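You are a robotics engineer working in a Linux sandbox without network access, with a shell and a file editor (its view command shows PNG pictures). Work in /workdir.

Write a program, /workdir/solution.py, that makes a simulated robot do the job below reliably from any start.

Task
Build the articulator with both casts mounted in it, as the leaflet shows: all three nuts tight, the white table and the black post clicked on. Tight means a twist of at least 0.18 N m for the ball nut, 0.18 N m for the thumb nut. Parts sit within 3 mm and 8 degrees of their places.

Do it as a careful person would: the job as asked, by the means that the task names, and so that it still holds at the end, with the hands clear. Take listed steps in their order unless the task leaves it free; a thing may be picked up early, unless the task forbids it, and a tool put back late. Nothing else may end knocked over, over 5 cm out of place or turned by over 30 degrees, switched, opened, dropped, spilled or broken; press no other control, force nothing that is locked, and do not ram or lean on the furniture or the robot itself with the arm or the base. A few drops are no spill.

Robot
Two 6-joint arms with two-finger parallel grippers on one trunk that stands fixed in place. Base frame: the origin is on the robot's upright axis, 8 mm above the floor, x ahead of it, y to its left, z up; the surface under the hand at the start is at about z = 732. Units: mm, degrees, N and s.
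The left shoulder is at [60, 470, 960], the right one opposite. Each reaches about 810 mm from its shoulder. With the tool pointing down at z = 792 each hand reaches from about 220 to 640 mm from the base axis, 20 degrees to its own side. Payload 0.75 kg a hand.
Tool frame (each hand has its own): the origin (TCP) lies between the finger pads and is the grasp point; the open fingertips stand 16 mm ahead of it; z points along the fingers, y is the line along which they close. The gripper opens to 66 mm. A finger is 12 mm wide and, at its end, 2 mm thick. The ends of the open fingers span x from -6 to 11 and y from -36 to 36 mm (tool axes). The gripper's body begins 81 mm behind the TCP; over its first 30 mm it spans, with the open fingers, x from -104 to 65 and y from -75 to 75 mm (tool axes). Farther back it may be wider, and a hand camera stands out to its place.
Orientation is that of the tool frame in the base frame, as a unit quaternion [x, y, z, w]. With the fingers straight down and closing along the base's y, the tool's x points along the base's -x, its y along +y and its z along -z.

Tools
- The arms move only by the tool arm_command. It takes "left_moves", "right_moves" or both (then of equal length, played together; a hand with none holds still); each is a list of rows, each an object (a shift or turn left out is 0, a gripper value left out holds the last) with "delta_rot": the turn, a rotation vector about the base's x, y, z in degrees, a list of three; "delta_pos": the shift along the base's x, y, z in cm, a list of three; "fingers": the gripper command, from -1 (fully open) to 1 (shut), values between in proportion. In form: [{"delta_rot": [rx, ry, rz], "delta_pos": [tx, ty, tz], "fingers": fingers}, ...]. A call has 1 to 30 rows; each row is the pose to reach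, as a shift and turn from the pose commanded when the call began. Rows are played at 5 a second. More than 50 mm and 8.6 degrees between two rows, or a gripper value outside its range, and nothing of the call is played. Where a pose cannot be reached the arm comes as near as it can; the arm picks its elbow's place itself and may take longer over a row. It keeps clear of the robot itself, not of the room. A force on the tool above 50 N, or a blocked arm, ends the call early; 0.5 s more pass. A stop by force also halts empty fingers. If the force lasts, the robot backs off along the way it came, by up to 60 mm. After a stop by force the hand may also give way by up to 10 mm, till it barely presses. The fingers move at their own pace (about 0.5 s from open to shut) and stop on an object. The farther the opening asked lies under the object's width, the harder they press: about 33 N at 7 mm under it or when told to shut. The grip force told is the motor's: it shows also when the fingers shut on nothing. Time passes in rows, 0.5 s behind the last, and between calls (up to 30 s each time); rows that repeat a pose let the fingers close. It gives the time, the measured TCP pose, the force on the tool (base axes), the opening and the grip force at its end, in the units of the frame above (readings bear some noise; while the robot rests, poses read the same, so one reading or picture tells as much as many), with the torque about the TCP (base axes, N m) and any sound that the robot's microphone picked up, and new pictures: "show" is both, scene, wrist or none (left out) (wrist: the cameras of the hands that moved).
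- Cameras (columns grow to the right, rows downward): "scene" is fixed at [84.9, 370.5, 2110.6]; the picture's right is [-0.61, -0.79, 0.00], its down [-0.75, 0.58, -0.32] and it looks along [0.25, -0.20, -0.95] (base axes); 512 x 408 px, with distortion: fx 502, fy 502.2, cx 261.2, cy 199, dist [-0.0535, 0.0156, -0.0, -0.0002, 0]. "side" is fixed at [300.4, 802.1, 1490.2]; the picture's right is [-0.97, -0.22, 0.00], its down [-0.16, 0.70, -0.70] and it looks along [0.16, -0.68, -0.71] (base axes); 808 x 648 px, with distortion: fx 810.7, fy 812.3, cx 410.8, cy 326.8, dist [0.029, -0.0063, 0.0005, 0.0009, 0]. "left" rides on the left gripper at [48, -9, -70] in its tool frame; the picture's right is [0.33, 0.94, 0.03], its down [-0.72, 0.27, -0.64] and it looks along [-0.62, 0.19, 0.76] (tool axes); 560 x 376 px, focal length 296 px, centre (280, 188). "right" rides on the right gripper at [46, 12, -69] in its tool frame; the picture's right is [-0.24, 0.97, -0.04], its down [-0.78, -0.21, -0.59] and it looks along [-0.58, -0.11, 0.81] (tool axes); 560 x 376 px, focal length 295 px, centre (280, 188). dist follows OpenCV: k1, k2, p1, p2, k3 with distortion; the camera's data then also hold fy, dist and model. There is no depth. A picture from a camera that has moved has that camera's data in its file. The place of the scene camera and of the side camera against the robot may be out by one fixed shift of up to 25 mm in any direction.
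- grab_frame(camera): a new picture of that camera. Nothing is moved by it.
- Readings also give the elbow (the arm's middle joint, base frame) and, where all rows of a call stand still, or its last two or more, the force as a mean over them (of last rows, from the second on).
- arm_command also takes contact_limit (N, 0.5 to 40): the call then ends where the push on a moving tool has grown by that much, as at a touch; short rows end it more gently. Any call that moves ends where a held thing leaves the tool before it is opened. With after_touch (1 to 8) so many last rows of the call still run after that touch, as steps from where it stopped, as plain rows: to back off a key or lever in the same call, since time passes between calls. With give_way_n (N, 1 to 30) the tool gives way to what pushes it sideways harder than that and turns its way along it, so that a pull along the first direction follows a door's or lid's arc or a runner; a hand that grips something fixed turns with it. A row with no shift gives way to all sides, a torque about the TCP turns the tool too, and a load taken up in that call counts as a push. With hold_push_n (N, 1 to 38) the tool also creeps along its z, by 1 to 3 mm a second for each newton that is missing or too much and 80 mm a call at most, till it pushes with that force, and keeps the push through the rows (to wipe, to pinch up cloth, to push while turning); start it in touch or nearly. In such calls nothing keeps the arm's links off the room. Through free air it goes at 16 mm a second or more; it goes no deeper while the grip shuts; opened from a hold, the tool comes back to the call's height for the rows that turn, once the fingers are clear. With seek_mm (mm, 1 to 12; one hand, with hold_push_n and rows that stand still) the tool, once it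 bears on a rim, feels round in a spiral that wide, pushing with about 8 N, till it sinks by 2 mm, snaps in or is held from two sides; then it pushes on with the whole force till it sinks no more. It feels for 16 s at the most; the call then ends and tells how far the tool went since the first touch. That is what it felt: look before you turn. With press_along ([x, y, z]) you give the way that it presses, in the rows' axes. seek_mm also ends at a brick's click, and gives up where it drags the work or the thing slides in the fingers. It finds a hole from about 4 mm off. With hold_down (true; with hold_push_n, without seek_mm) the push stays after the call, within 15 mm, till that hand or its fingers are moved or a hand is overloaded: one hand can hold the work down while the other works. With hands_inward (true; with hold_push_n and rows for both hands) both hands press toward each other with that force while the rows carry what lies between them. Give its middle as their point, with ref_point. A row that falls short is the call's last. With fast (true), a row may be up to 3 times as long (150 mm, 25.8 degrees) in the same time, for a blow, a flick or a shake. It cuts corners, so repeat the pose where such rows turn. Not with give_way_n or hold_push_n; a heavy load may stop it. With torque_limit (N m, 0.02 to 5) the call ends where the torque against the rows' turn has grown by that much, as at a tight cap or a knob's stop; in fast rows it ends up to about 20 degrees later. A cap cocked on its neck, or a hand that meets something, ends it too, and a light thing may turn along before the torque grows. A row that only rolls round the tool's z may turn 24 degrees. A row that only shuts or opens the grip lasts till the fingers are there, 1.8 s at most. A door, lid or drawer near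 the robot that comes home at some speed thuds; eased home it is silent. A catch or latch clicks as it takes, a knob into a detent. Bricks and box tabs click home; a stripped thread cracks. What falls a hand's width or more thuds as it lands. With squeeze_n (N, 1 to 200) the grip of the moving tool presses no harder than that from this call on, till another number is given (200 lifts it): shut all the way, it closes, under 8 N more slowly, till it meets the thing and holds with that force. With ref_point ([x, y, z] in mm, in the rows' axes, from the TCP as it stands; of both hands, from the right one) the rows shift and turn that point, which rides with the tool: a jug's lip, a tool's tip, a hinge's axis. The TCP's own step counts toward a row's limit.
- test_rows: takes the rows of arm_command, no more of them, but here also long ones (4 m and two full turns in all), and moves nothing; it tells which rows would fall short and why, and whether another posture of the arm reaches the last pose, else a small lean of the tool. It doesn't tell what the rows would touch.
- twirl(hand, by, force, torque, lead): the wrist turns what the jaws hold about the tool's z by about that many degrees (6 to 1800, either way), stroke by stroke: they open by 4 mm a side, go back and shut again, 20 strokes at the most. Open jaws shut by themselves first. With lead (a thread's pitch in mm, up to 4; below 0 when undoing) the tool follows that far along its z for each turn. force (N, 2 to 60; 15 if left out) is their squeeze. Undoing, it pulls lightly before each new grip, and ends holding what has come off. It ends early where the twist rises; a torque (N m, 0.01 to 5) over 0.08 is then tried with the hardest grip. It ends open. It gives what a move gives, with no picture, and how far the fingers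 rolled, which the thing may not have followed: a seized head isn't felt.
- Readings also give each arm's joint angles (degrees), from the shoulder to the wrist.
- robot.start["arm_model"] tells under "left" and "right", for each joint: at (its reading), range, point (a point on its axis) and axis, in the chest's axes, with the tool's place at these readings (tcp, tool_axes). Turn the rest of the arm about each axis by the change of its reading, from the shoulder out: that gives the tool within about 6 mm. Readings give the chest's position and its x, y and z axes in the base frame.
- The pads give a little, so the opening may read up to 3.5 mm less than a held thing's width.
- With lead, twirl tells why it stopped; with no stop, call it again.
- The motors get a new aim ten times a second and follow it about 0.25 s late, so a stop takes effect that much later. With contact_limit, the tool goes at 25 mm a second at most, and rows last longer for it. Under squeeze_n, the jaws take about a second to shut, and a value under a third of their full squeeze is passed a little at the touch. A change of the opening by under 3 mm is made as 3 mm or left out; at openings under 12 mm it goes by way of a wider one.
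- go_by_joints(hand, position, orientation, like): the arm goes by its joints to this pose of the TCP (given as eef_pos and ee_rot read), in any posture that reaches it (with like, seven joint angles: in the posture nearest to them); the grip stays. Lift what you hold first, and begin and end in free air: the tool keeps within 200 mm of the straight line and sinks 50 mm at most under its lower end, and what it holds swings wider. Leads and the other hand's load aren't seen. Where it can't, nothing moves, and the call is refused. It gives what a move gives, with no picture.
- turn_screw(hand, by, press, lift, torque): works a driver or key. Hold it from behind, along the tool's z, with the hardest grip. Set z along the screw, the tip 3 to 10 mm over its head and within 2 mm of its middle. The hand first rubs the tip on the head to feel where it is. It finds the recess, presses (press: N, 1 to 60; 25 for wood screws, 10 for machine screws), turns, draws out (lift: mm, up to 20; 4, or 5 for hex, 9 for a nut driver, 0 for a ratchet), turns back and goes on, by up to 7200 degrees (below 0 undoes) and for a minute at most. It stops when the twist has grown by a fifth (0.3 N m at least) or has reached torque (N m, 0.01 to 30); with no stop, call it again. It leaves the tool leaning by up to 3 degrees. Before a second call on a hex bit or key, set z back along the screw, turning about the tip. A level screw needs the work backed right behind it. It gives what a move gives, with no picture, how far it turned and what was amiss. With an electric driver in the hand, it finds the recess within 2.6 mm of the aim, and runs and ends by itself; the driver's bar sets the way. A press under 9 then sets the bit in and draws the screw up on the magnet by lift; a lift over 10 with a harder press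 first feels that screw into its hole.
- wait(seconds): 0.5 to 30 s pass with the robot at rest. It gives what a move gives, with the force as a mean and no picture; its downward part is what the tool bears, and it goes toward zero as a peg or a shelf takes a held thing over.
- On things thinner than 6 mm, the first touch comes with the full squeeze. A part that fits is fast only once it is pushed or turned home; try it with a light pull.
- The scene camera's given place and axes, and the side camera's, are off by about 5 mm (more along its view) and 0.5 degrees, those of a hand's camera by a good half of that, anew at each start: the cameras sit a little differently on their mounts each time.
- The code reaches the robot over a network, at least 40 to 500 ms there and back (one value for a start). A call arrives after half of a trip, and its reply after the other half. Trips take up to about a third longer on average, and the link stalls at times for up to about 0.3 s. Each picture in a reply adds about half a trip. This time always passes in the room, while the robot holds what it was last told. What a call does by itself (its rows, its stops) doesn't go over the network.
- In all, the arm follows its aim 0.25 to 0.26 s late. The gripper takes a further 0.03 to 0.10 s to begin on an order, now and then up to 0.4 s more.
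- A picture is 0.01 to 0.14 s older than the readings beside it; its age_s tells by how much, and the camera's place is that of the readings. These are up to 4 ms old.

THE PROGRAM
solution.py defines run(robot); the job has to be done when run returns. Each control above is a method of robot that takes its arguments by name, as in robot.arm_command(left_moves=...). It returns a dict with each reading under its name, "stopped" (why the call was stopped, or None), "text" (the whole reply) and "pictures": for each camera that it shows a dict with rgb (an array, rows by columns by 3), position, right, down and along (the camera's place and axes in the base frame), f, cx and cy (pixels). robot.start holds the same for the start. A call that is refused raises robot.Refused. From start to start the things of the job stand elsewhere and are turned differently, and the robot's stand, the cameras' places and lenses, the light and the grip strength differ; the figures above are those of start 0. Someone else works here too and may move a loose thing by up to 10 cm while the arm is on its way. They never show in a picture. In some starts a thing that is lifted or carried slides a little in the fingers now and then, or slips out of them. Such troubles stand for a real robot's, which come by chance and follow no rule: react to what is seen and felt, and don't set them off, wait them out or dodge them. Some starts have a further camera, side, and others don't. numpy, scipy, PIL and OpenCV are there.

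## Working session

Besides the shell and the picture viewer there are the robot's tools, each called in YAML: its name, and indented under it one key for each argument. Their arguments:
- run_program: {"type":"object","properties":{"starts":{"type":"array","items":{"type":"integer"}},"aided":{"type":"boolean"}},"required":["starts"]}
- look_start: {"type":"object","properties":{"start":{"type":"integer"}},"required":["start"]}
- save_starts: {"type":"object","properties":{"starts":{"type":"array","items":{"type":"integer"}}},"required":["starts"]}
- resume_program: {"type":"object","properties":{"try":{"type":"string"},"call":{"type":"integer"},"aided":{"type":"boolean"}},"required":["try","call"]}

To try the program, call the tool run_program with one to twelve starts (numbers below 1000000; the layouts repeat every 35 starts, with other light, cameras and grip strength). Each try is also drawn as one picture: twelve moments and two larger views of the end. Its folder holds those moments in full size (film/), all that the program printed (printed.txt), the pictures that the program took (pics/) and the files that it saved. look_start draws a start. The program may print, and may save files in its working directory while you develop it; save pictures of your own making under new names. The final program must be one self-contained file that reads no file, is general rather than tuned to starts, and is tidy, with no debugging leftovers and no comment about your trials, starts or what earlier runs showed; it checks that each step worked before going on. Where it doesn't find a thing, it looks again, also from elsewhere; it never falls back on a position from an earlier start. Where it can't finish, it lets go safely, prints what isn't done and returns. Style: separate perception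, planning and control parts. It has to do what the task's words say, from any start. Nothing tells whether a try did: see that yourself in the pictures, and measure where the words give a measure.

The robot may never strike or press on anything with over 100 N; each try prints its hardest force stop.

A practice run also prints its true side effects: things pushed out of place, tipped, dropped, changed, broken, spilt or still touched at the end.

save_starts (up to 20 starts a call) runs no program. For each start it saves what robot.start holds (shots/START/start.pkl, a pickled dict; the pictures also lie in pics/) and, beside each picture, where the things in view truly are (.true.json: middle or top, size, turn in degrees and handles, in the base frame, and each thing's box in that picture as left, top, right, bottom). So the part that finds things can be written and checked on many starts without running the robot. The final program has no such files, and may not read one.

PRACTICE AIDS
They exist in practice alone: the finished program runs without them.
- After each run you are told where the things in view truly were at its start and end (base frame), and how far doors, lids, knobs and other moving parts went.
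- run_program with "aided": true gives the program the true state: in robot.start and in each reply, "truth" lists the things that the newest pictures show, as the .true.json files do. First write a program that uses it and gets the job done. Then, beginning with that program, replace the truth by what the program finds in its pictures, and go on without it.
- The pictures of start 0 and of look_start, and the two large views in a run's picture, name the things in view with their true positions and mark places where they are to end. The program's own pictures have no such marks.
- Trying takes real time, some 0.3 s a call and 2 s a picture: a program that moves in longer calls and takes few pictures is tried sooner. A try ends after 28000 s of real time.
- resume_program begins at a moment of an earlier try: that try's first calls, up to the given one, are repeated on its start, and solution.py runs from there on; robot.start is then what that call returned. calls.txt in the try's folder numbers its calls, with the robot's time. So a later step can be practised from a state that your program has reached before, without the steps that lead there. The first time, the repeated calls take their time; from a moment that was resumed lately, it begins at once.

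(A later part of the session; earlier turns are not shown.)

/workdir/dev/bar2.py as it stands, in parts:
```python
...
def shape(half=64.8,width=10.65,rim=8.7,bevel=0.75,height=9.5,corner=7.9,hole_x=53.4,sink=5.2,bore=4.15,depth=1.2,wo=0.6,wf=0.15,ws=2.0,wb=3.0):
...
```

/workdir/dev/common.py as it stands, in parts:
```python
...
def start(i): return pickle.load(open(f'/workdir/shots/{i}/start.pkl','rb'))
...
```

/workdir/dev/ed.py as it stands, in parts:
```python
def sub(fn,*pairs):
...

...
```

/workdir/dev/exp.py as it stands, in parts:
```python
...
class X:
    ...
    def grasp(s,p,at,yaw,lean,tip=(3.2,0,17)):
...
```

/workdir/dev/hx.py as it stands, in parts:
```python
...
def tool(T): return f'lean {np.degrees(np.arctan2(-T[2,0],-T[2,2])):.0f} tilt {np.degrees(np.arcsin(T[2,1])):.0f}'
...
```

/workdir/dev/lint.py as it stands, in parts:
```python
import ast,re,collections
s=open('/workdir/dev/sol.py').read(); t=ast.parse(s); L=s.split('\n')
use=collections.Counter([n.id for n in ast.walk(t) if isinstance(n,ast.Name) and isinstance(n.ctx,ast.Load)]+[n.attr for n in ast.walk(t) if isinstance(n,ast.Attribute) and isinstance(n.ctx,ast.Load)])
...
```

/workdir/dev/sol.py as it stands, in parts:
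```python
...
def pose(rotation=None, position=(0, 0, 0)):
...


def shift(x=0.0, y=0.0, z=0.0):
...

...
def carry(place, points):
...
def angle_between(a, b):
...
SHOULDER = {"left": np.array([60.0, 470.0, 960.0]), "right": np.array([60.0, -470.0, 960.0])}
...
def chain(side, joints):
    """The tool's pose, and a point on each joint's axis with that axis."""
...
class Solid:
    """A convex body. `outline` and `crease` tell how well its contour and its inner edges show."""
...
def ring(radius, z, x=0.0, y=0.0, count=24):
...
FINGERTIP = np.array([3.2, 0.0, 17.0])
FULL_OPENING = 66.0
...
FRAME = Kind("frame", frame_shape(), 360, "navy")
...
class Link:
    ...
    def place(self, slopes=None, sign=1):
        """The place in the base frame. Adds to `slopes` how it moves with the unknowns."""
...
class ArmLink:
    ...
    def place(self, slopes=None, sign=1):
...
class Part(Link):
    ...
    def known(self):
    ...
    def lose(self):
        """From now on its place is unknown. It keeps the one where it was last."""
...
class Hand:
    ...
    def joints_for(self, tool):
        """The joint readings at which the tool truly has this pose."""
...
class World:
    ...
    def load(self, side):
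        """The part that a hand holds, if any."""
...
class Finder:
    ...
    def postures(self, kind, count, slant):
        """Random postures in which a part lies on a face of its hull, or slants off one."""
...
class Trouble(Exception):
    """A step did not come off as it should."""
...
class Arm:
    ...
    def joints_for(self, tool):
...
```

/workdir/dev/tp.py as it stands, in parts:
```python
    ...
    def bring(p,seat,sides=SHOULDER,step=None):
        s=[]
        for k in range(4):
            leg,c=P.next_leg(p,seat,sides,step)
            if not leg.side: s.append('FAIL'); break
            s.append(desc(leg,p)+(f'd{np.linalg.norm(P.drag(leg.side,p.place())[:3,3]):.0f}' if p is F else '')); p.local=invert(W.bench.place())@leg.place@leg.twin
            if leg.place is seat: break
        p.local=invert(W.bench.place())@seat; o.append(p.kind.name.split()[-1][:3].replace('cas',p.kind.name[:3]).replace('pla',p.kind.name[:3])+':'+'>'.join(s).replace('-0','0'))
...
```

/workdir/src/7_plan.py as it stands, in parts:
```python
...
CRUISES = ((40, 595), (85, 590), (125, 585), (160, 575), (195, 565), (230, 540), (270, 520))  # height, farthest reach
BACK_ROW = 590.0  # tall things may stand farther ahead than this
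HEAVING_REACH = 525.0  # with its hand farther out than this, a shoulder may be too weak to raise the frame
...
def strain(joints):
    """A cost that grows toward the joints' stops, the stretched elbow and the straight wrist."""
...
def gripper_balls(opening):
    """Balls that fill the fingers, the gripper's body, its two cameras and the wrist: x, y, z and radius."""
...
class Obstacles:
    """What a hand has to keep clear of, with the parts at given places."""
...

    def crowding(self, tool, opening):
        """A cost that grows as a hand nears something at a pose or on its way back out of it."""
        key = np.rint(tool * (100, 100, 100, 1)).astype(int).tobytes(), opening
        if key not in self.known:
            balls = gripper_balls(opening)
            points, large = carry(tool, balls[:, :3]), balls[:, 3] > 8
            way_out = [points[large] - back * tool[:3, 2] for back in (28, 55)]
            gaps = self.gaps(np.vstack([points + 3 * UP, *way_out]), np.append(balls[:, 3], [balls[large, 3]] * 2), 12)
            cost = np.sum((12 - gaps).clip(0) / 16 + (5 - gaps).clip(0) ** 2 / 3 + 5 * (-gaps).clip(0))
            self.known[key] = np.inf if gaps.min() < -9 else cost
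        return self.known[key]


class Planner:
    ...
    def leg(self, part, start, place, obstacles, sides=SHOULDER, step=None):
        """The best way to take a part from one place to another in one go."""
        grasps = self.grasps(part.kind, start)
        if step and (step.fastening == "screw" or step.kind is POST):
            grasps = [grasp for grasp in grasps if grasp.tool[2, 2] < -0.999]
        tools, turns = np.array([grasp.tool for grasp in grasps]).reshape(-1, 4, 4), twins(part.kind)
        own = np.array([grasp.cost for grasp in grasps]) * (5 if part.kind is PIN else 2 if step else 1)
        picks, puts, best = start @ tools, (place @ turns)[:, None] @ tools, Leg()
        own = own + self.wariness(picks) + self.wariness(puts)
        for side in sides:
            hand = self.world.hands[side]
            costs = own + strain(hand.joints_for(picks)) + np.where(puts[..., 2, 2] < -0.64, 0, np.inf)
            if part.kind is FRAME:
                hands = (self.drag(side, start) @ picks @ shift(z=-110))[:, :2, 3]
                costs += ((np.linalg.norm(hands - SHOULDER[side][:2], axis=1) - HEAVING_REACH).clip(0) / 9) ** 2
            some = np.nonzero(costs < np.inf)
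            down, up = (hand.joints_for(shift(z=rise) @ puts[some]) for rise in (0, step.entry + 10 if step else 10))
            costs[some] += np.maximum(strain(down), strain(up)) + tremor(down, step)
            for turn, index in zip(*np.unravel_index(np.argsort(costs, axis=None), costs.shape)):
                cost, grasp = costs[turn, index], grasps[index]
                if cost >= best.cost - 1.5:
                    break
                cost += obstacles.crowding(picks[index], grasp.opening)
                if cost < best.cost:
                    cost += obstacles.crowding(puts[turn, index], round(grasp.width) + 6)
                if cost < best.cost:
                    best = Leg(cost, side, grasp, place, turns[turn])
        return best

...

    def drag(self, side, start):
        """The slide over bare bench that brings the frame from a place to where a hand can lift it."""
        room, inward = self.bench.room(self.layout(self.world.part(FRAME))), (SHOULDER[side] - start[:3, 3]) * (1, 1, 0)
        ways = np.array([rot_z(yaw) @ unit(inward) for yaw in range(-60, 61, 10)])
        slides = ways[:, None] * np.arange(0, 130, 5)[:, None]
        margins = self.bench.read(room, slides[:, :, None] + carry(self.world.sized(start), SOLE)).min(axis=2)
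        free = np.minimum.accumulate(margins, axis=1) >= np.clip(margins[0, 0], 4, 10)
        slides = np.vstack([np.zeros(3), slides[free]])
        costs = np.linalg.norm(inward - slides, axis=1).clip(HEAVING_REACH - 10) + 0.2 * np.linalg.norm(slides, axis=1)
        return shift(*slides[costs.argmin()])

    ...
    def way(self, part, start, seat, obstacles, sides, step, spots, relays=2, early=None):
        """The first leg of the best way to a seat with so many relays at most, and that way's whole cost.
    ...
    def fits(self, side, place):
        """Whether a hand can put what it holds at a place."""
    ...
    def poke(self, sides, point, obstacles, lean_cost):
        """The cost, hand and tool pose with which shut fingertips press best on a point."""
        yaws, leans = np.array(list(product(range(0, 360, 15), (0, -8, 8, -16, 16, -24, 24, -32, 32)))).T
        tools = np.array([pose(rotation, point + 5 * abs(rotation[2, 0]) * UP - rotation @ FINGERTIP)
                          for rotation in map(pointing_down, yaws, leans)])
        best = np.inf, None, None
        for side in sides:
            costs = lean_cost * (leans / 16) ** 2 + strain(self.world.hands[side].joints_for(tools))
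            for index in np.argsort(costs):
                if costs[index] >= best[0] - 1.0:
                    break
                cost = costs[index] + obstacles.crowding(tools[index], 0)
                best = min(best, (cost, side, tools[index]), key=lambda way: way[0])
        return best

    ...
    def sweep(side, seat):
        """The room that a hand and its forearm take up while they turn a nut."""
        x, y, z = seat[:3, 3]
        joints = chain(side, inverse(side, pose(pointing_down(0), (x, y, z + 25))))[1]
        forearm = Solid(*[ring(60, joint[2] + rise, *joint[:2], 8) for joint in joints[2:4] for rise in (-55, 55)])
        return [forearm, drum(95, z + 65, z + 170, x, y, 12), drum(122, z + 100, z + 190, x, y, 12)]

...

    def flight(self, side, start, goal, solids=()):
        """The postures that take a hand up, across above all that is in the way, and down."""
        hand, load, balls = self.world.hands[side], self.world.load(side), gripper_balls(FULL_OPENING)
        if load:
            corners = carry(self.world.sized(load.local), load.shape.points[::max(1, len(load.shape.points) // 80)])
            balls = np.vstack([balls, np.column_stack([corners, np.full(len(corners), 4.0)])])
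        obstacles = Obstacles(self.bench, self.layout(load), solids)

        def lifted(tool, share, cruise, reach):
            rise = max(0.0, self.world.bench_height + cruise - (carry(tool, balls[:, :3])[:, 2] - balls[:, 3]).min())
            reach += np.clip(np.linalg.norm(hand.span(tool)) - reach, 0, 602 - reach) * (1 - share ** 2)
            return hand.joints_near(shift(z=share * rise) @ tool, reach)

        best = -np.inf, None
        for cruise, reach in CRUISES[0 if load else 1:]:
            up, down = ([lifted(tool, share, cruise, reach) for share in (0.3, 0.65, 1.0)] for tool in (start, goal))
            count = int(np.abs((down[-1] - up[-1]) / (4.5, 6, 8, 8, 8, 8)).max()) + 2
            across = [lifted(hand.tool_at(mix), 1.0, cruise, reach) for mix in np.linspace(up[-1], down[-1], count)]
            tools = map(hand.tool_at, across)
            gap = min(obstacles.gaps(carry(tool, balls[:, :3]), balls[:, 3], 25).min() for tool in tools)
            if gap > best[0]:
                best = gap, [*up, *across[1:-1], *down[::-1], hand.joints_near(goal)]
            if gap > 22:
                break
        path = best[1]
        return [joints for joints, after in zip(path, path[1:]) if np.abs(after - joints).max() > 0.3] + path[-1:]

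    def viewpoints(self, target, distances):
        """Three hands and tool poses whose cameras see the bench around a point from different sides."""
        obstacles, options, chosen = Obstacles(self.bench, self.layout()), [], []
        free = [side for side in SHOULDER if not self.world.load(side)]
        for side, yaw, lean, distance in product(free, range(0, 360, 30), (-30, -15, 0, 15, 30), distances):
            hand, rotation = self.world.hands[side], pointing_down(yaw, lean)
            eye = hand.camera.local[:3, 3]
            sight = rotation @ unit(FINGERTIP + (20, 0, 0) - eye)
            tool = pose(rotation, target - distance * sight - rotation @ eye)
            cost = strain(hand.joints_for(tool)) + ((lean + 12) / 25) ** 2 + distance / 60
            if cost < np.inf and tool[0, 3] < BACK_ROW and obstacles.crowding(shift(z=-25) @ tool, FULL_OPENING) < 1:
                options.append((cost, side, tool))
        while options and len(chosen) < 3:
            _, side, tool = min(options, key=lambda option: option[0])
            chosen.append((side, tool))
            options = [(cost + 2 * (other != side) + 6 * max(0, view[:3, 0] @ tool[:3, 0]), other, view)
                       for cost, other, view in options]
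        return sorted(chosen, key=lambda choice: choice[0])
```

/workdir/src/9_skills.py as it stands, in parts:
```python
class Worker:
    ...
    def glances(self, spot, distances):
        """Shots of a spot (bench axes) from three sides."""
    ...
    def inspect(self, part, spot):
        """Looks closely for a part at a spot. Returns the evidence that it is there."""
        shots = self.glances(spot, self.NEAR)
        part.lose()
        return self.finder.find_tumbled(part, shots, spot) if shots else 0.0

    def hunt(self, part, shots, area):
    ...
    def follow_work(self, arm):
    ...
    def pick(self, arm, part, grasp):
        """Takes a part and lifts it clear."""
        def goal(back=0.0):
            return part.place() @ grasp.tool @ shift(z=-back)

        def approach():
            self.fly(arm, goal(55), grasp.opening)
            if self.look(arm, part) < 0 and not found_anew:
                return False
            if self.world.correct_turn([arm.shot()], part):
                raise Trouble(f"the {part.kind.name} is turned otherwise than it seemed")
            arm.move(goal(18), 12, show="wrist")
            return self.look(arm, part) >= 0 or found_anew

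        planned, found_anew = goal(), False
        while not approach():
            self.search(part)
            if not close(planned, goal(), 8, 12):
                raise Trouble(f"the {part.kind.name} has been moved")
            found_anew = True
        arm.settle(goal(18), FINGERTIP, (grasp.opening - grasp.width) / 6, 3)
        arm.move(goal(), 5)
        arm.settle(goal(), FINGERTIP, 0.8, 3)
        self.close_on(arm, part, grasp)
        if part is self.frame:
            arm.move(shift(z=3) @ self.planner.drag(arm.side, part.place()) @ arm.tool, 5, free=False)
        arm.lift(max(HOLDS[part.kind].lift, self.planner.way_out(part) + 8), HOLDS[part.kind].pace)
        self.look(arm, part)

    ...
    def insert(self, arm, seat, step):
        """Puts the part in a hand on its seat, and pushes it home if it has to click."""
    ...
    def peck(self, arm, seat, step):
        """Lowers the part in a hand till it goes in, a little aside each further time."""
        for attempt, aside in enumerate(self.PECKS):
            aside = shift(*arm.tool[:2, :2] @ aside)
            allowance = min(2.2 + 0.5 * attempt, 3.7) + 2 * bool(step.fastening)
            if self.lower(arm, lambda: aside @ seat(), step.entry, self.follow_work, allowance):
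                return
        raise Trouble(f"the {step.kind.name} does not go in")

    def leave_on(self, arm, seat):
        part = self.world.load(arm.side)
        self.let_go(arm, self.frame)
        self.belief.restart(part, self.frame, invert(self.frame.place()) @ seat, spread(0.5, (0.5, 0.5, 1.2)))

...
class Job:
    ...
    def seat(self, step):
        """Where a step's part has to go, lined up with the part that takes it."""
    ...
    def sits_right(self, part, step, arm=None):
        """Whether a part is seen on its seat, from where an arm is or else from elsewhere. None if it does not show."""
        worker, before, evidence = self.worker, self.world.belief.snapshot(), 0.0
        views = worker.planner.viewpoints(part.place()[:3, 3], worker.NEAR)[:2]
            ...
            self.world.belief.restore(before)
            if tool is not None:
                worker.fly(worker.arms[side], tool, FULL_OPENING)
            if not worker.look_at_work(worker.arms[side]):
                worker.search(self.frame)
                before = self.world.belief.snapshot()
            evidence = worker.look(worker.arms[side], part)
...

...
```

```bash
cd /workdir/dev; cat > /tmp/e1.py <<'E'
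import sys; sys.path.insert(0,'/workdir/dev')
from ed import *
sub('7_plan.py',
('''    def drag(self, side, start):
        """The slide over bare bench that brings the frame from a place to where a hand can lift it."""
        room, inward = self.bench.room(self.layout(self.world.part(FRAME))), (SHOULDER[side] - start[:3, 3]) * (1, 1, 0)
''','''    def drag(self, side, start, tool=None):
        """The slide over bare bench that brings the frame from a place to where a hand can lift it.

        Given the pose of the tool that holds it, the slide also keeps the hand clear."""
        layout = self.layout(self.world.part(FRAME))
        room, inward = self.bench.room(layout), (SHOULDER[side] - start[:3, 3]) * (1, 1, 0)
'''),
('''        slides = np.vstack([np.zeros(3), slides[free]])
''','''        if tool is not None:
            gaps = np.apply_along_axis(Obstacles(self.bench, layout).body_gap, 2, slides, tool)
            free &= np.minimum.accumulate(gaps, axis=1) >= min(gaps[0, 0] - 1, 8)
        slides = np.vstack([np.zeros(3), slides[free]])
'''),
('''    def crowding(self, tool, opening):
''','''    def body_gap(self, slide, tool):
        """How far the gripper's body stays from everything when it is slid aside from a pose."""
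        body = np.array([ball for ball in gripper_balls(FULL_OPENING) if ball[2] < -30])
        return self.gaps(carry(tool, body[:, :3]) + slide, body[:, 3], 12).min()

    def crowding(self, tool, opening):
'''),
('''            if part.kind is FRAME:
                hands = (self.drag(side, start) @ picks @ shift(z=-110))[:, :2, 3]
''','''            if part.kind is FRAME:
                drag = self.drag(side, start)
                hands = (drag @ picks @ shift(z=-110))[:, :2, 3]
'''),
('''                cost += obstacles.crowding(picks[index], grasp.opening)
                if cost < best.cost:
''','''                cost += obstacles.crowding(picks[index], grasp.opening)
                if part.kind is FRAME:
                    cost += np.clip((8 - obstacles.body_gap(drag[:3, 3], picks[index])) / 3, 0, 10)
                if cost < best.cost:
'''),
('''            costs = lean_cost * (leans / 16) ** 2 + strain(self.world.hands[side].joints_for(tools))
            for index in np.argsort(costs):
                if costs[index] >= best[0] - 1.0:
                    break
                cost = costs[index] + obstacles.crowding(tools[index], 0)
                best = min(best, (cost, side, tools[index]), key=lambda way: way[0])
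''','''            postures = self.world.hands[side].joints_for(tools)
            costs = lean_cost * (leans / 16) ** 2 + strain(postures)
            for index in np.argsort(costs):
                if costs[index] >= best[0] - 1.0:
                    break
                forearm = np.linspace(*chain(side, postures[index])[1][2:4], 8)
                cost = costs[index] + (min(0, obstacles.gaps(forearm, np.full(8, FOREARM_RADIUS), 0).min()) / 6) ** 2
                if cost < best[0]:
                    cost += obstacles.crowding(tools[index], 0)
                    best = min(best, (cost, side, tools[index]), key=lambda way: way[0])
'''),
('''        forearm = Solid(*[ring(60, joint[2] + rise, *joint[:2], 8) for joint in joints[2:4] for rise in (-55, 55)])
''','''        forearm = Solid(*[ring(FOREARM_RADIUS, joint[2] + rise, *joint[:2], 8)
                          for joint in joints[2:4] for rise in (-55, 55)])
'''),
('''BACK_ROW = 590.0 ''','''FOREARM_RADIUS = 60.0
BACK_ROW = 590.0 '''),
('''    def flight(self, side, start, goal, solids=()):
''','''    def headroom(self):
        """How high over the bench a hand has to stay to be clear of the parts whose place is not known."""
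        return max([part.shape.height + (part.local[2, 3] if part.parent else 0) + 25
                    for part in self.world.kit if not part.known], default=0)

    def flight(self, side, start, goal, solids=()):
'''),
('''        best = -np.inf, None
        for cruise, reach in CRUISES[0 if load else 1:]:
''','''        best, lowest = (-np.inf, None), max(self.headroom(), 0 if load else 80)
        for cruise, reach in (option for option in CRUISES if option[0] >= lowest):
'''),
('''            if cost < np.inf and tool[0, 3] < BACK_ROW and obstacles.crowding(shift(z=-25) @ tool, FULL_OPENING) < 1:
                options.append((cost, side, tool))
''','''            inside = tool[0, 3] < BACK_ROW and carry(tool, FINGERTIP)[2] > self.world.bench_height + self.headroom()
            if cost < np.inf and inside and obstacles.crowding(shift(z=-25) @ tool, FULL_OPENING) < 1:
                options.append((cost, side, tool))
'''))
sub('9_skills.py',
('''        shots = self.glances(spot, self.NEAR)
        part.lose()
''','''        part.lose()
        shots = self.glances(spot, self.NEAR)
'''),
('self.planner.drag(arm.side, part.place()) @ arm.tool','self.planner.drag(arm.side, part.place(), arm.tool) @ arm.tool'),
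('''        """Lowers the part in a hand till it goes in, a little aside each further time."""
        for attempt, aside in enumerate(self.PECKS):
''','''        """Lowers the part in a hand till it goes in, a little aside each further time."""
        part = self.world.load(arm.side)
        held = part.local

        def make_sure(_):
            self.follow_work(arm)
            swivel = angle_between(part.local[:3, 2], held[:3, 2])
            if swivel > 22 or swivel > 5 and not self.planner.fits(arm.side, seat()):
                raise Trouble(f"the {part.kind.name} has swivelled in the fingers")

        for attempt, aside in enumerate(self.PECKS):
'''),
('step.entry, self.follow_work, allowance)','step.entry, make_sure, allowance)'))
E
python /tmp/e1.py; cd ..; ./build.sh; cd dev; python lint.py; sed -i 's/P.drag(leg.side,p.place())\[:3,3\]):.0f}/P.drag(leg.side,p.place())[:3,3]):.0f}\/{np.linalg.norm(P.drag(leg.side,p.place(),p.place()@leg.grasp.tool)[:3,3]):.0f}/' tp.py; export OPENBLAS_NUM_THREADS=1; (timeout 560 python tp.py $(seq 0 17) > /tmp/tpa.txt 2>&1 &  timeout 560 python tp.py $(seq 18 34) > /tmp/tpb.txt 2>&1; wait); cut -c1-260 /tmp/tpa.txt /tmp/tpb.txt
```

```text
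2845 lines; 0 long
0 13s 3s [310. -30.] -15 fra:l0d30/30 col:l0 col:l0 bar:l0 nut:l0 nut:l0 bla:r-30 tab:l8 yel:r22t14(11) bit:r0 blu:r0 red:l30 arm:l0 nut:r0 pos:l49>l0 pin:l-15
1 52s 10s [330. -30.] 45 fra:l8d75/75 col:l0 col:l0 bar:l15t18(20) nut:l0 nut:l30>l0 bla:r0 tab:l15 yel:r15t18(13) bit:r0 blu:r8 red:r0 arm:l0 nut:r30>r0 pos:r49>r45>r0 pin:l22
2 11s 6s [270.  10.] 90 fra:r0d40/40 col:r22 col:l0 bar:l8t5(7) nut:r0 nut:l0 bla:r8 tab:l0 yel:r15>r0t10(7) bit:r0 blu:r0 red:r0 arm:l0 nut:l0 pos:r45t4>r0 pin:l0
3 65s 8s [ 430. -120.] 180 fra:r-15d95/95 col:r0 col:r15 bar:l8(8)>r0 nut:l15>r0 nut:l8>r0 bla:r-8 tab:l22 yel:r0t10(8) bit:r0 blu:r0 red:r0 arm:l8>r8 nut:l-22>r0 pos:l15>l45>r0 pin:r-15
4 18s 3s [330.  60.] 60 fra:l0d0/0 col:l0 col:l-8 bar:l0 nut:l0 nut:l0 bla:l-8 tab:l-8 yel:l-15t-18(12) bit:r8 blu:r8 red:r-15 arm:l0 nut:r22>l0 pos:r46t10(15)>l0 pin:l0
5 60s 10s [330.  10.] -15 fra:r8d0/0 col:l0 col:l0 bar:l15t5 nut:l0(13) nut:l-30>l0 bla:l38(9) tab:l15 yel:r22t14(11) bit:r0 blu:r-8 red:r-8 arm:l0 nut:r-8>r0 pos:l0>l45>l0 pin:l-8
6 15s 3s [310.  70.] 30 fra:l-8d0/0 col:l0 col:l0 bar:l0 nut:l0 nut:l0 bla:r-8 tab:l-8 yel:r0t10(7) bit:r8 blu:r-22>r8 red:r15 arm:l0 nut:r-15>l0 pos:l45>l0 pin:l0
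7 54s 10s [ 310. -110.] 75 fra:r15d50/50 col:r0 col:l0 bar:l8 nut:l-8>r0 nut:l0 bla:r0 tab:r15 yel:r0t-10(8) bit:r0 blu:r0 red:r0 arm:l-8(8) nut:l8>r0 pos:l8>r45>r0 pin:r15
8 12s 6s [ 420. -110.] 150 fra:r0d0/0 col:r38 col:l30 bar:l38t-5 nut:r30>r0 nut:l0>r0 bla:r-8 tab:l22 yel:r0t10(8) bit:r8 blu:r0 red:r-8 arm:r30t-5(9) nut:r0 pos:l-30t-4(21)>l45t4>r0 pin:r-8
9 15s 4s [270. -50.] 75 fra:r-8d0/0 col:r-8 col:r0 bar:l-8t18(16) nut:r-8>l0 nut:l0 bla:r-8 tab:l8 yel:r-8t10(12) bit:r0 blu:r-15 red:r-30 arm:l0 nut:r30>r0 pos:r45>r0 pin:r0
10 14s 3s [330.  20.] 75 fra:l-15d100/100 col:l0 col:l22 bar:l8t5 nut:r0 nut:l-22>l0 bla:r0 tab:l8 yel:r0t10(7) bit:r0 blu:r0 red:r22 arm:l0 nut:l30>l0 pos:l45t-4>l0 pin:l-8
11 53s 2s [310.  10.] 30 fra:l8d70/70 CLEAR black post:r45 col:l0 col:l0 bar:l0 nut:l0(13) nut:l0 bla:r-30 tab:l-8 yel:r0t-10(8) bit:r0 blu:r8 red:r0 arm:l0 nut:l0 pos:l0 pin:l15
12 10s 2s [300. -20.] 45 fra:r0d0/0 col:l30 col:l30 bar:l22t5 nut:l0 nut:l0 bla:r0 tab:r15 yel:r0t10(7) bit:r0 blu:r-8 red:r0 arm:l0 nut:l0 pos:l49>l0 pin:l15
13 6s 3s [410.  80.] 15 fra:l38d75/40>l0d5/5 col:l0 col:l0 bar:l15t5 nut:l0 nut:l0 bla:r22 tab:l-8 yel:r-15t-14(9) bit:l15 blu:r0>l0 red:r-30 arm:l0 nut:l0 pos:l8>l45>l0 pin:l-8
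14 10s 3s [280.  60.] 0 fra:l8d95/95 col:l0 col:l0 bar:l0 nut:l0 nut:l0 bla:r0 tab:l-8 yel:r0t-10(7) bit:r0t5 blu:l-30 red:r22 arm:l0 nut:l-30>l0 pos:l-8>l45>l0 pin:l0
15 42s 6s [360.  40.] 0 fra:l-15d115/115 col:l0 col:l-15 bar:l0 nut:l15>l0 nut:l0 bla:r8 tab:l0 yel:r15t-14(9) bit:r8 blu:r45t-18(19)>r-8 red:l38(6) arm:l0 nut:l38(7)>l0 pos:l-8>l45>l0 pin:l-8
18 34s 10s [400. -60.] 165 fra:r0d40/40 col:r0 col:l-22 bar:l30t-5 nut:r0 nut:l8>r0 bla:r-8 tab:l8 yel:r8t10(9) bit:r0 blu:r-8t5 red:r0 arm:l38(6) nut:l0>r0 pos:r22>r45>r0 pin:l15
19 53s 11s [290. -40.] 60 fra:r0d0/0 col:r0 col:l0 bar:l30t14(17) nut:r-30>l0 nut:l22>l0 bla:r0 tab:l-8 yel:r0t10(7) bit:r0 blu:r0 red:r0 arm:l8 nut:r-8t-13(12)>r0 pos:r-22>r45>r0 pin:r-8
20 66s 13s [310. -10.] 90 fra:l0d55/55 col:l0 col:l0 bar:l0 nut:l-30>r0 nut:l0 bla:r0 tab:l0 yel:l0t-14(8) bit:r0 blu:r0 red:r30(7) arm:l0 nut:l0 pos:l-30t4(10)>l45t-4>l0 pin:l-8
21 53s 8s [ 330. -110.] -150 fra:r-8d85/85 col:r0 col:l38 bar:l22t24(68)>r0 nut:l-8>r0 nut:l8>r0 bla:r0 tab:l-8 yel:r0t10(7) bit:r0 blu:r8 red:r-8 arm:l30 nut:l0>r0 pos:r-30>r45>r0 pin:l15
22 18s 10s [340.  70.] 30 fra:r22d125/125 col:l0 col:l0 bar:l0 nut:l0 nut:l0 bla:r-8 tab:l0 yel:l0t10(8) bit:r8 blu:r15>l0 red:r15 arm:l0 nut:l0 pos:l-15>r45>l0 pin:l0
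23 14s 2s [390.  40.] -30 fra:r15d40/40 col:l0 col:l-8 bar:l0 nut:l0 nut:l0 bla:r8 tab:l8 yel:r0t10(8) bit:r-8t-5(7) blu:r8t5 red:r22 arm:l0 nut:l0 pos:l45t4>l0 pin:l-8
24 50s 13s [270. -30.] 0 fra:r8d0/0 col:l0 col:l0 bar:l8 nut:l0(12) nut:l0 bla:r-8 tab:l22 yel:r0t-10(7) bit:r0 blu:r0 red:r0 arm:l0 nut:l-30>l0 pos:l-15t-5>l45>l0 pin:l15
25 6s 3s [ 390. -140.] -135 fra:r0d0/0 col:r0 col:l0>r0 bar:r45(6)>r0 nut:r0 nut:l0>r0 bla:r-8 tab:l22 yel:r0t-10(7) bit:r0 blu:r0 red:r0 arm:r30 nut:r0 pos:r45(10)>r0 pin:r-8
26 12s 3s [410. -50.] 105 fra:r15d95/95 col:r0 col:l0 bar:l8 nut:r0 nut:l0 bla:r0 tab:l22 yel:r0t-10(8) bit:r8 blu:l15 red:r-8 arm:l15(9) nut:r0 pos:r-8>r45>r0 pin:l30(7)
27 51s 8s [ 340. -100.] 150 fra:r0d25/25 col:r15 col:r0 bar:l22t-5 nut:l15>r0 nut:l15>r0 bla:r0 tab:l-8 yel:r-22t14(16) bit:r0 blu:r0 red:r-8 arm:l45t5(10) nut:l15>r0 pos:l38>l49t3(7)>r0 pin:r8
28 12s 2s [280. -30.] 0 fra:r0d30/30 col:l0 col:l8 bar:l0 nut:l0 nut:l0 bla:r0 tab:l15 yel:r8t10(8) bit:r8 blu:r22 red:r-15 arm:l-8 nut:l0 pos:r45t7(9)>r0 pin:l15
29 15s 3s [300. -10.] 45 fra:r0d0/0 col:l30 col:l0 bar:l0 nut:l0 nut:l0 bla:r-8 tab:r-15 yel:r0t10(7) bit:r8 blu:r-8 red:r0 arm:l0 nut:r0 pos:l30>l45>l0 pin:l-15
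30 19s 11s [310. -10.] 105 fra:l-8d35/35 col:l8 col:l0 bar:l0 nut:r0 nut:l0 bla:r-8 tab:l-8 yel:r0t10(7) bit:r-8t-5 blu:r0 red:r30 arm:l0 nut:l15>l0 pos:l22>l45>l0 pin:l8
31 26s 6s [299. 124.] 86 col:l0 col:l-8 bar:l0 nut:l0>r0 nut:l0 bla:r45(9) tab:l0 yel:r-22t5>l0t10(7) bit:l0(7) blu:r22 red:l0 arm:l0 nut:r49>l0 pos:l45>l0 pin:l0
```

```bash
cd /workdir/dev; export OPENBLAS_NUM_THREADS=1; (timeout 400 python tp.py 16 17 32 > /tmp/tpa.txt 2>&1 &  timeout 400 python tp.py 33 34 > /tmp/tpb.txt 2>&1; timeout 300 python mock.py 6 2>&1 | tail -3; wait); cut -c1-260 /tmp/tpa.txt /tmp/tpb.txt; cat stub.py; diff stub.py ../solution.py
```

```text
The articulator is built.
ok 412 0
16 27s 7s [380. -70.] 120 fra:r0d0/0 col:r0 col:l8 bar:l15t-5 nut:r0 nut:l-15>l0 bla:r-8 tab:l-15 yel:r-8t14(9) bit:r0 blu:r0 red:r0 arm:l15(9) nut:l22>r0 pos:r22>r45>r0 pin:r22
17 17s 5s [290. -50.] 90 fra:r0d0/0 col:l22 col:l0 bar:l0 nut:l-30>r0 nut:l0 bla:r-8 tab:l-8t-13(12) yel:r0t10(7) bit:r0 blu:r22 red:r0 arm:l-8 nut:l-22>r0 pos:l45>l0 pin:l15
32 42s 14s [350. -20.] 15 fra:r0d20/20 CLEAR thumb nut:r-22 col:r0 col:l0 bar:l0 nut:l22t-13(31)>l0 nut:l22t-13(11)>l0 bla:r0 tab:l15 yel:r0t-10(7) bit:r0 blu:r-8 red:r0 arm:l8 nut:r0 pos:l0>l45>l0 pin:l22
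33 21s 7s [280. -30.] 45 fra:r0d5/5 col:l-8 col:l8 bar:l0 nut:l0 nut:l0 bla:l38>l0 tab:l15 yel:r0t10(7) bit:r8t5(6) blu:r0 red:r0 arm:l0 nut:l8>r0 pos:l0>l45>l0 pin:l-15
34 8s 2s [360.  30.] 30 fra:l8d70/70 col:l0 col:l0 bar:l0 nut:l0 nut:l0 bla:r0 tab:l-8 yel:r0t10(7) bit:r8 blu:r-8 red:l8 arm:l0 nut:l0 pos:r45>l0 pin:l15
import sys; sys.path.insert(0,'/workdir/dev')
import hx
def run(robot):
    hx.Job.ATTEMPTS=4
    hx.main(robot)
```

run_program:
  starts: [164,168,171,174,175,176,179,180]
  aided: true

```text
start 164: the program ran to its end; ended at 1728 s after 629 calls; force stops 0; side effects: none; picture: runs/050_start164/film.png
truly, at the start (base frame, mm): articulator frame middle [380.0, -108.0, 784.0], turned 167.0 degrees; column middle [303.0, 329.0, 767.0], turned -178.0 degrees; column middle [556.0, 276.0, 767.0], turned -137.0 degrees; cross bar middle [561.0, 136.0, 755.0], turned 101.0 degrees; black mounting plate middle [296.0, -301.0, 742.0], turned -143.0 degrees; yellow mounted cast middle [412.0, -311.0, 752.0], turned -155.0 degrees; wax bite middle [321.0, -383.0, 756.0], turned 14.0 degrees; blue mounted cast middle [492.0, -422.0, 755.0], turned -57.0 degrees; red mounting plate middle [491.0, -202.0, 748.0], turned -26.0 degrees; upper arm middle [460.0, 148.0, 761.0], turned -80.0 degrees; incisal pin middle [343.0, 70.0, 798.0], turned -92.0 degrees; ball nut middle [323.0, 112.0, 757.0], turned 122.0 degrees; ball nut middle [276.0, 290.0, 747.0], turned 9.0 degrees; pin table middle [660.0, 205.0, 741.0], turned -171.0 degrees; thumb nut middle [551.0, 28.0, 741.0], turned 89.0 degrees; prop post middle [272.0, 119.0, 741.0], turned 159.0 degrees
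truly, at the end (base frame, mm): articulator frame middle [309.0, -60.0, 784.0], turned 90.0 degrees; column middle [253.0, -112.0, 782.0], turned 37.0 degrees; column middle [254.0, -7.0, 782.0], turned -68.0 degrees; cross bar middle [254.0, -60.0, 819.0], turned 89.0 degrees; black mounting plate middle [307.0, -60.0, 757.0], turned 90.0 degrees; yellow mounted cast middle [307.0, -60.0, 777.0], turned 89.0 degrees; wax bite middle [306.0, -60.0, 797.0], turned 88.0 degrees; blue mounted cast middle [306.0, -60.0, 818.0], turned 88.0 degrees; red mounting plate middle [306.0, -60.0, 848.0], turned -93.0 degrees; upper arm middle [306.0, -59.0, 853.0], turned 89.0 degrees; incisal pin middle [360.0, -60.0, 817.0], turned -121.0 degrees; ball nut middle [253.0, -113.0, 837.0], turned 137.0 degrees; ball nut middle [253.0, -7.0, 837.0], turned 108.0 degrees; pin table middle [361.0, -60.0, 756.0], turned -171.0 degrees; thumb nut middle [306.0, -60.0, 860.0], turned 33.0 degrees; prop post middle [253.0, -59.0, 871.0], turned -133.0 degrees
Setback: the black plate has been moved.
The articulator is built.

start 168: the program ran to its end; ended at 1699 s after 611 calls; force stops 0; side effects: none; picture: runs/050_start168/film.png
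truly, at the start (base frame, mm): articulator frame middle [366.0, -22.0, 789.0], turned -176.0 degrees; column middle [529.0, 101.0, 772.0], turned -159.0 degrees; column middle [231.0, 207.0, 772.0], turned 16.0 degrees; cross bar middle [563.0, 212.0, 759.0], turned -98.0 degrees; black mounting plate middle [428.0, -342.0, 747.0], turned 173.0 degrees; yellow mounted cast middle [336.0, -226.0, 758.0], turned -68.0 degrees; wax bite middle [532.0, -218.0, 759.0], turned 77.0 degrees; blue mounted cast middle [687.0, -303.0, 760.0], turned -152.0 degrees; red mounting plate middle [557.0, -101.0, 753.0], turned -43.0 degrees; upper arm middle [456.0, 226.0, 765.0], turned -98.0 degrees; incisal pin middle [356.0, 110.0, 803.0], turned -80.0 degrees; ball nut middle [334.0, 181.0, 762.0], turned -164.0 degrees; ball nut middle [468.0, 133.0, 752.0], turned 176.0 degrees; pin table middle [303.0, 105.0, 756.0], turned -134.0 degrees; thumb nut middle [355.0, 323.0, 747.0], turned -173.0 degrees; prop post middle [403.0, -139.0, 746.0], turned -122.0 degrees
truly, at the end (base frame, mm): articulator frame middle [305.0, -15.0, 789.0], turned 1.0 degrees; column middle [357.0, 41.0, 787.0], turned 96.0 degrees; column middle [252.0, 40.0, 787.0], turned 161.0 degrees; cross bar middle [304.0, 41.0, 825.0], turned -179.0 degrees; black mounting plate middle [305.0, -12.0, 762.0], turned 0.0 degrees; yellow mounted cast middle [305.0, -13.0, 783.0], turned 0.0 degrees; wax bite middle [305.0, -13.0, 802.0], turned -1.0 degrees; blue mounted cast middle [305.0, -13.0, 824.0], turned -1.0 degrees; red mounting plate middle [305.0, -14.0, 853.0], turned -2.0 degrees; upper arm middle [305.0, -13.0, 859.0], turned 1.0 degrees; incisal pin middle [305.0, -68.0, 823.0],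 turned -110.0 degrees; ball nut middle [251.0, 40.0, 843.0], turned 119.0 degrees; ball nut middle [357.0, 42.0, 843.0], turned -86.0 degrees; pin table middle [305.0, -67.0, 762.0], turned -149.0 degrees; thumb nut middle [305.0, -14.0, 866.0], turned 8.0 degrees; prop post middle [304.0, 40.0, 876.0], turned -33.0 degrees
The articulator is built.

start 171: the program ran to its end; ended at 1449 s after 563 calls; force stops 0; side effects: none; picture: runs/050_start171/film.png
truly, at the start (base frame, mm): articulator frame middle [301.0, 124.0, 789.0], turned 86.0 degrees; column middle [211.0, 314.0, 782.0], turned -112.0 degrees; column middle [404.0, 117.0, 773.0], turned -78.0 degrees; cross bar middle [482.0, 343.0, 762.0], turned 101.0 degrees; black mounting plate middle [475.0, -201.0, 748.0], turned -144.0 degrees; yellow mounted cast middle [245.0, -157.0, 759.0], turned 67.0 degrees; wax bite middle [264.0, -84.0, 760.0], turned -42.0 degrees; blue mounted cast middle [441.0, -108.0, 762.0], turned -28.0 degrees; red mounting plate middle [447.0, 45.0, 755.0], turned -96.0 degrees; upper arm middle [381.0, 312.0, 767.0], turned 34.0 degrees; incisal pin middle [251.0, 303.0, 803.0], turned -90.0 degrees; ball nut middle [465.0, 456.0, 754.0], turned -47.0 degrees; ball nut middle [364.0, 219.0, 754.0], turned 121.0 degrees; pin table middle [414.0, 432.0, 748.0], turned 76.0 degrees; thumb nut middle [203.0, 12.0, 748.0], turned -98.0 degrees; prop post middle [449.0, 199.0, 747.0], turned 103.0 degrees
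truly, at the end (base frame, mm): articulator frame middle [324.0, 18.0, 789.0], turned -1.0 degrees; column middle [377.0, 71.0, 787.0], turned 92.0 degrees; column middle [274.0, 73.0, 787.0], turned 56.0 degrees; cross bar middle [325.0, 72.0, 824.0], turned -1.0 degrees; black mounting plate middle [325.0, 20.0, 763.0], turned 179.0 degrees; yellow mounted cast middle [325.0, 20.0, 783.0], turned -2.0 degrees; wax bite middle [324.0, 20.0, 802.0], turned -3.0 degrees; blue mounted cast middle [324.0, 19.0, 823.0], turned -3.0 degrees; red mounting plate middle [325.0, 19.0, 851.0], turned -3.0 degrees; upper arm middle [325.0, 19.0, 857.0], turned -1.0 degrees; incisal pin middle [323.0, -33.0, 822.0], turned 14.0 degrees; ball nut middle [377.0, 71.0, 841.0], turned -58.0 degrees; ball nut middle [274.0, 73.0, 841.0], turned -125.0 degrees; pin table middle [324.0, -32.0, 763.0], turned 33.0 degrees; thumb nut middle [325.0, 19.0, 863.0], turned -40.0 degrees; prop post middle [326.0, 71.0, 874.0], turned 34.0 degrees
Setback: the ball nut has been moved.
The articulator is built.

start 174: the program ran to its end; ended at 1565 s after 558 calls; force stops 0; side effects: none; picture: runs/050_start174/film.png
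truly, at the start (base frame, mm): articulator frame middle [439.0, 26.0, 798.0], turned 27.0 degrees; column middle [279.0, 13.0, 782.0], turned -82.0 degrees; column middle [291.0, 87.0, 782.0], turned -126.0 degrees; cross bar middle [501.0, 270.0, 770.0], turned -105.0 degrees; black mounting plate middle [285.0, -255.0, 757.0], turned 73.0 degrees; yellow mounted cast middle [538.0, -249.0, 767.0], turned -92.0 degrees; wax bite middle [380.0, -223.0, 769.0], turned -67.0 degrees; blue mounted cast middle [493.0, -185.0, 770.0], turned -121.0 degrees; red mounting plate middle [327.0, -43.0, 763.0], turned -68.0 degrees; upper arm middle [400.0, 260.0, 775.0], turned -95.0 degrees; incisal pin middle [294.0, 159.0, 813.0], turned -87.0 degrees; ball nut middle [313.0, 353.0, 762.0], turned -179.0 degrees; ball nut middle [468.0, 351.0, 762.0], turned 94.0 degrees; pin table middle [266.0, 412.0, 756.0], turned -94.0 degrees; thumb nut middle [587.0, 281.0, 756.0], turned 11.0 degrees; prop post middle [364.0, -117.0, 756.0], turned 173.0 degrees
truly, at the end (base frame, mm): articulator frame middle [369.0, 31.0, 798.0], turned 29.0 degrees; column middle [388.0, 105.0, 797.0], turned 114.0 degrees; column middle [296.0, 53.0, 797.0], turned -139.0 degrees; cross bar middle [342.0, 79.0, 834.0], turned -150.0 degrees; black mounting plate middle [369.0, 33.0, 772.0], turned 29.0 degrees; yellow mounted cast middle [369.0, 32.0, 792.0], turned 30.0 degrees; wax bite middle [369.0, 32.0, 811.0], turned 29.0 degrees; blue mounted cast middle [369.0, 32.0, 833.0], turned 27.0 degrees; red mounting plate middle [369.0, 32.0, 862.0], turned -153.0 degrees; upper arm middle [369.0, 32.0, 868.0], turned 29.0 degrees; incisal pin middle [395.0, -14.0, 832.0], turned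 -92.0 degrees; ball nut middle [296.0, 54.0, 852.0], turned -47.0 degrees; ball nut middle [388.0, 105.0, 852.0], turned 153.0 degrees; pin table middle [395.0, -14.0, 771.0], turned 89.0 degrees; thumb nut middle [369.0, 32.0, 875.0], turned -130.0 degrees; prop post middle [343.0, 78.0, 886.0], turned 42.0 degrees
The articulator is built.

start 175: the program ran to its end; ended at 1644 s after 617 calls; force stops 0; side effects: none; picture: runs/050_start175/film.png
truly, at the start (base frame, mm): articulator frame middle [446.0, 88.0, 782.0], turned -96.0 degrees; column middle [417.0, 413.0, 765.0], turned -156.0 degrees; column middle [331.0, 430.0, 765.0], turned -33.0 degrees; cross bar middle [581.0, 294.0, 753.0], turned 72.0 degrees; black mounting plate middle [574.0, -53.0, 740.0], turned -112.0 degrees; yellow mounted cast middle [635.0, -156.0, 751.0], turned -31.0 degrees; wax bite middle [536.0, -166.0, 752.0], turned -98.0 degrees; blue mounted cast middle [371.0, -95.0, 754.0], turned 174.0 degrees; red mounting plate middle [589.0, 49.0, 747.0], turned -54.0 degrees; upper arm middle [484.0, 305.0, 758.0], turned -104.0 degrees; incisal pin middle [397.0, 198.0, 797.0], turned -70.0 degrees; ball nut middle [337.0, 75.0, 746.0], turned 117.0 degrees; ball nut middle [286.0, 73.0, 746.0], turned -61.0 degrees; pin table middle [290.0, 163.0, 739.0], turned 175.0 degrees; thumb nut middle [450.0, -74.0, 740.0], turned 59.0 degrees; prop post middle [542.0, 405.0, 739.0], turned 141.0 degrees
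truly, at the end (base frame, mm): articulator frame middle [321.0, -34.0, 782.0], turned -15.0 degrees; column middle [387.0, 7.0, 781.0], turned 157.0 degrees; column middle [284.0, 34.0, 781.0], turned -65.0 degrees; cross bar middle [335.0, 20.0, 819.0], turned 165.0 degrees; black mounting plate middle [322.0, -32.0, 756.0], turned -15.0 degrees; yellow mounted cast middle [322.0, -32.0, 776.0], turned -16.0 degrees; wax bite middle [322.0, -32.0, 795.0], turned -16.0 degrees; blue mounted cast middle [322.0, -32.0, 818.0], turned -16.0 degrees; red mounting plate middle [322.0, -33.0, 847.0], turned -17.0 degrees; upper arm middle [322.0, -32.0, 853.0], turned -14.0 degrees; incisal pin middle [309.0, -85.0, 817.0], turned 120.0 degrees; ball nut middle [387.0, 7.0, 837.0], turned 8.0 degrees; ball nut middle [284.0, 34.0, 837.0], turned 7.0 degrees; pin table middle [308.0, -85.0, 755.0], turned -98.0 degrees; thumb nut middle [322.0, -33.0, 860.0], turned 142.0 degrees; prop post middle [336.0, 20.0, 871.0], turned -149.0 degrees
The articulator is built.

start 176: the program ran to its end; ended at 1620 s after 682 calls; force stops 0; side effects: none; picture: runs/050_start176/film.png
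truly, at the start (base frame, mm): articulator frame middle [367.0, -30.0, 779.0], turned 100.0 degrees; column middle [542.0, 260.0, 763.0], turned -34.0 degrees; column middle [373.0, 332.0, 763.0], turned 28.0 degrees; cross bar middle [624.0, 126.0, 752.0], turned -108.0 degrees; black mounting plate middle [327.0, -159.0, 739.0], turned -138.0 degrees; yellow mounted cast middle [537.0, -10.0, 749.0], turned -7.0 degrees; wax bite middle [326.0, -252.0, 751.0], turned -113.0 degrees; blue mounted cast middle [370.0, -408.0, 752.0], turned 148.0 degrees; red mounting plate middle [457.0, -162.0, 745.0], turned -162.0 degrees; upper arm middle [517.0, 168.0, 757.0], turned -19.0 degrees; incisal pin middle [394.0, 109.0, 793.0], turned -95.0 degrees; ball nut middle [681.0, 228.0, 744.0], turned 68.0 degrees; ball nut middle [439.0, 300.0, 744.0], turned 114.0 degrees; pin table middle [413.0, 190.0, 747.0], turned 178.0 degrees; thumb nut middle [606.0, -100.0, 738.0], turned 1.0 degrees; prop post middle [591.0, -48.0, 738.0], turned -12.0 degrees
truly, at the end (base frame, mm): articulator frame middle [359.0, -42.0, 779.0], turned 43.0 degrees; column middle [360.0, 33.0, 778.0], turned 154.0 degrees; column middle [285.0, -37.0, 778.0], turned -117.0 degrees; cross bar middle [323.0, -3.0, 814.0], turned -137.0 degrees; black mounting plate middle [358.0, -41.0, 753.0], turned 42.0 degrees; yellow mounted cast middle [358.0, -41.0, 773.0], turned 41.0 degrees; wax bite middle [357.0, -41.0, 791.0], turned 41.0 degrees; blue mounted cast middle [358.0, -42.0, 813.0], turned 40.0 degrees; red mounting plate middle [357.0, -41.0, 841.0], turned -139.0 degrees; upper arm middle [357.0, -41.0, 847.0], turned 43.0 degrees; incisal pin middle [393.0, -79.0, 812.0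], turned -21.0 degrees; ball nut middle [360.0, 32.0, 831.0], turned -117.0 degrees; ball nut middle [285.0, -38.0, 831.0], turned 6.0 degrees; pin table middle [393.0, -79.0, 753.0], turned -165.0 degrees; thumb nut middle [358.0, -41.0, 853.0], turned -122.0 degrees; prop post middle [322.0, -3.0, 864.0], turned 30.0 degrees
The articulator is built.

start 179: the program ran to its end; ended at 1693 s after 669 calls; force stops 0; side effects: none; picture: runs/050_start179/film.png
truly, at the start (base frame, mm): articulator frame middle [390.0, 129.0, 790.0], turned -78.0 degrees; column middle [644.0, 395.0, 773.0], turned 177.0 degrees; column middle [270.0, 156.0, 773.0], turned -25.0 degrees; cross bar middle [540.0, 314.0, 763.0], turned 97.0 degrees; black mounting plate middle [432.0, -10.0, 748.0], turned -178.0 degrees; yellow mounted cast middle [517.0, -3.0, 759.0], turned -118.0 degrees; wax bite middle [459.0, -111.0, 762.0], turned -82.0 degrees; blue mounted cast middle [357.0, -218.0, 761.0], turned 116.0 degrees; red mounting plate middle [531.0, -229.0, 754.0], turned -84.0 degrees; upper arm middle [427.0, 338.0, 768.0], turned -101.0 degrees; incisal pin middle [290.0, 233.0, 804.0], turned -95.0 degrees; ball nut middle [400.0, 445.0, 753.0], turned 142.0 degrees; ball nut middle [494.0, 169.0, 753.0], turned 9.0 degrees; pin table middle [291.0, 486.0, 747.0], turned -164.0 degrees; thumb nut middle [287.0, 5.0, 748.0], turned 106.0 degrees; prop post middle [363.0, -25.0, 747.0], turned -124.0 degrees
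truly, at the end (base frame, mm): articulator frame middle [342.0, 82.0, 790.0], turned 42.0 degrees; column middle [344.0, 158.0, 788.0], turned -7.0 degrees; column middle [267.0, 89.0, 788.0], turned -72.0 degrees; cross bar middle [306.0, 124.0, 825.0], turned 42.0 degrees; black mounting plate middle [341.0, 84.0, 763.0], turned 41.0 degrees; yellow mounted cast middle [341.0, 84.0, 783.0], turned 41.0 degrees; wax bite middle [341.0, 84.0, 802.0], turned 41.0 degrees; blue mounted cast middle [341.0, 84.0, 824.0], turned 42.0 degrees; red mounting plate middle [340.0, 84.0, 853.0], turned -141.0 degrees; upper arm middle [340.0, 84.0, 859.0], turned 41.0 degrees; incisal pin middle [375.0, 43.0, 823.0], turned 71.0 degrees; ball nut middle [345.0, 159.0, 843.0], turned -74.0 degrees; ball nut middle [266.0, 89.0, 843.0], turned -119.0 degrees; pin table middle [376.0, 44.0, 763.0], turned 133.0 degrees; thumb nut middle [340.0, 84.0, 866.0], turned 92.0 degrees; prop post middle [306.0, 124.0, 876.0], turned 13.0 degrees
The articulator is built.

start 180: the program ran to its end; ended at 1682 s after 707 calls; force stops 0; side effects: none; picture: runs/050_start180/film.png
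truly, at the start (base frame, mm): articulator frame middle [387.0, -84.0, 791.0], turned -113.0 degrees; column middle [271.0, -19.0, 774.0], turned -32.0 degrees; column middle [230.0, -20.0, 774.0], turned 80.0 degrees; cross bar middle [596.0, 152.0, 762.0], turned 75.0 degrees; black mounting plate middle [224.0, -135.0, 748.0], turned 3.0 degrees; yellow mounted cast middle [230.0, -213.0, 759.0], turned 122.0 degrees; wax bite middle [350.0, -238.0, 760.0], turned -63.0 degrees; blue mounted cast middle [265.0, -442.0, 762.0], turned 23.0 degrees; red mounting plate middle [349.0, -466.0, 755.0], turned -82.0 degrees; upper arm middle [481.0, 153.0, 768.0], turned 142.0 degrees; incisal pin middle [354.0, 117.0, 806.0], turned -105.0 degrees; ball nut middle [317.0, 139.0, 764.0], turned -172.0 degrees; ball nut middle [259.0, 53.0, 754.0], turned -25.0 degrees; pin table middle [498.0, 24.0, 747.0], turned -75.0 degrees; thumb nut middle [516.0, -73.0, 748.0], turned -135.0 degrees; prop post middle [385.0, 353.0, 747.0], turned 171.0 degrees
truly, at the end (base frame, mm): articulator frame middle [327.0, 11.0, 791.0], turned -14.0 degrees; column middle [290.0, 80.0, 790.0], turned 135.0 degrees; column middle [394.0, 53.0, 790.0], turned -172.0 degrees; cross bar middle [342.0, 66.0, 828.0], turned 165.0 degrees; black mounting plate middle [328.0, 13.0, 764.0], turned 165.0 degrees; yellow mounted cast middle [328.0, 13.0, 785.0], turned -15.0 degrees; wax bite middle [328.0, 13.0, 804.0], turned -15.0 degrees; blue mounted cast middle [328.0, 13.0, 827.0], turned -16.0 degrees; red mounting plate middle [328.0, 13.0, 857.0], turned 165.0 degrees; upper arm middle [329.0, 14.0, 862.0], turned -14.0 degrees; incisal pin middle [316.0, -41.0, 826.0], turned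 134.0 degrees; ball nut middle [394.0, 53.0, 846.0], turned 106.0 degrees; ball nut middle [289.0, 80.0, 846.0], turned -139.0 degrees; pin table middle [314.0, -40.0, 763.0], turned -106.0 degrees; thumb nut middle [328.0, 13.0, 869.0], turned 151.0 degrees; prop post middle [342.0, 66.0, 881.0], turned -50.0 degrees
The articulator is built.
```

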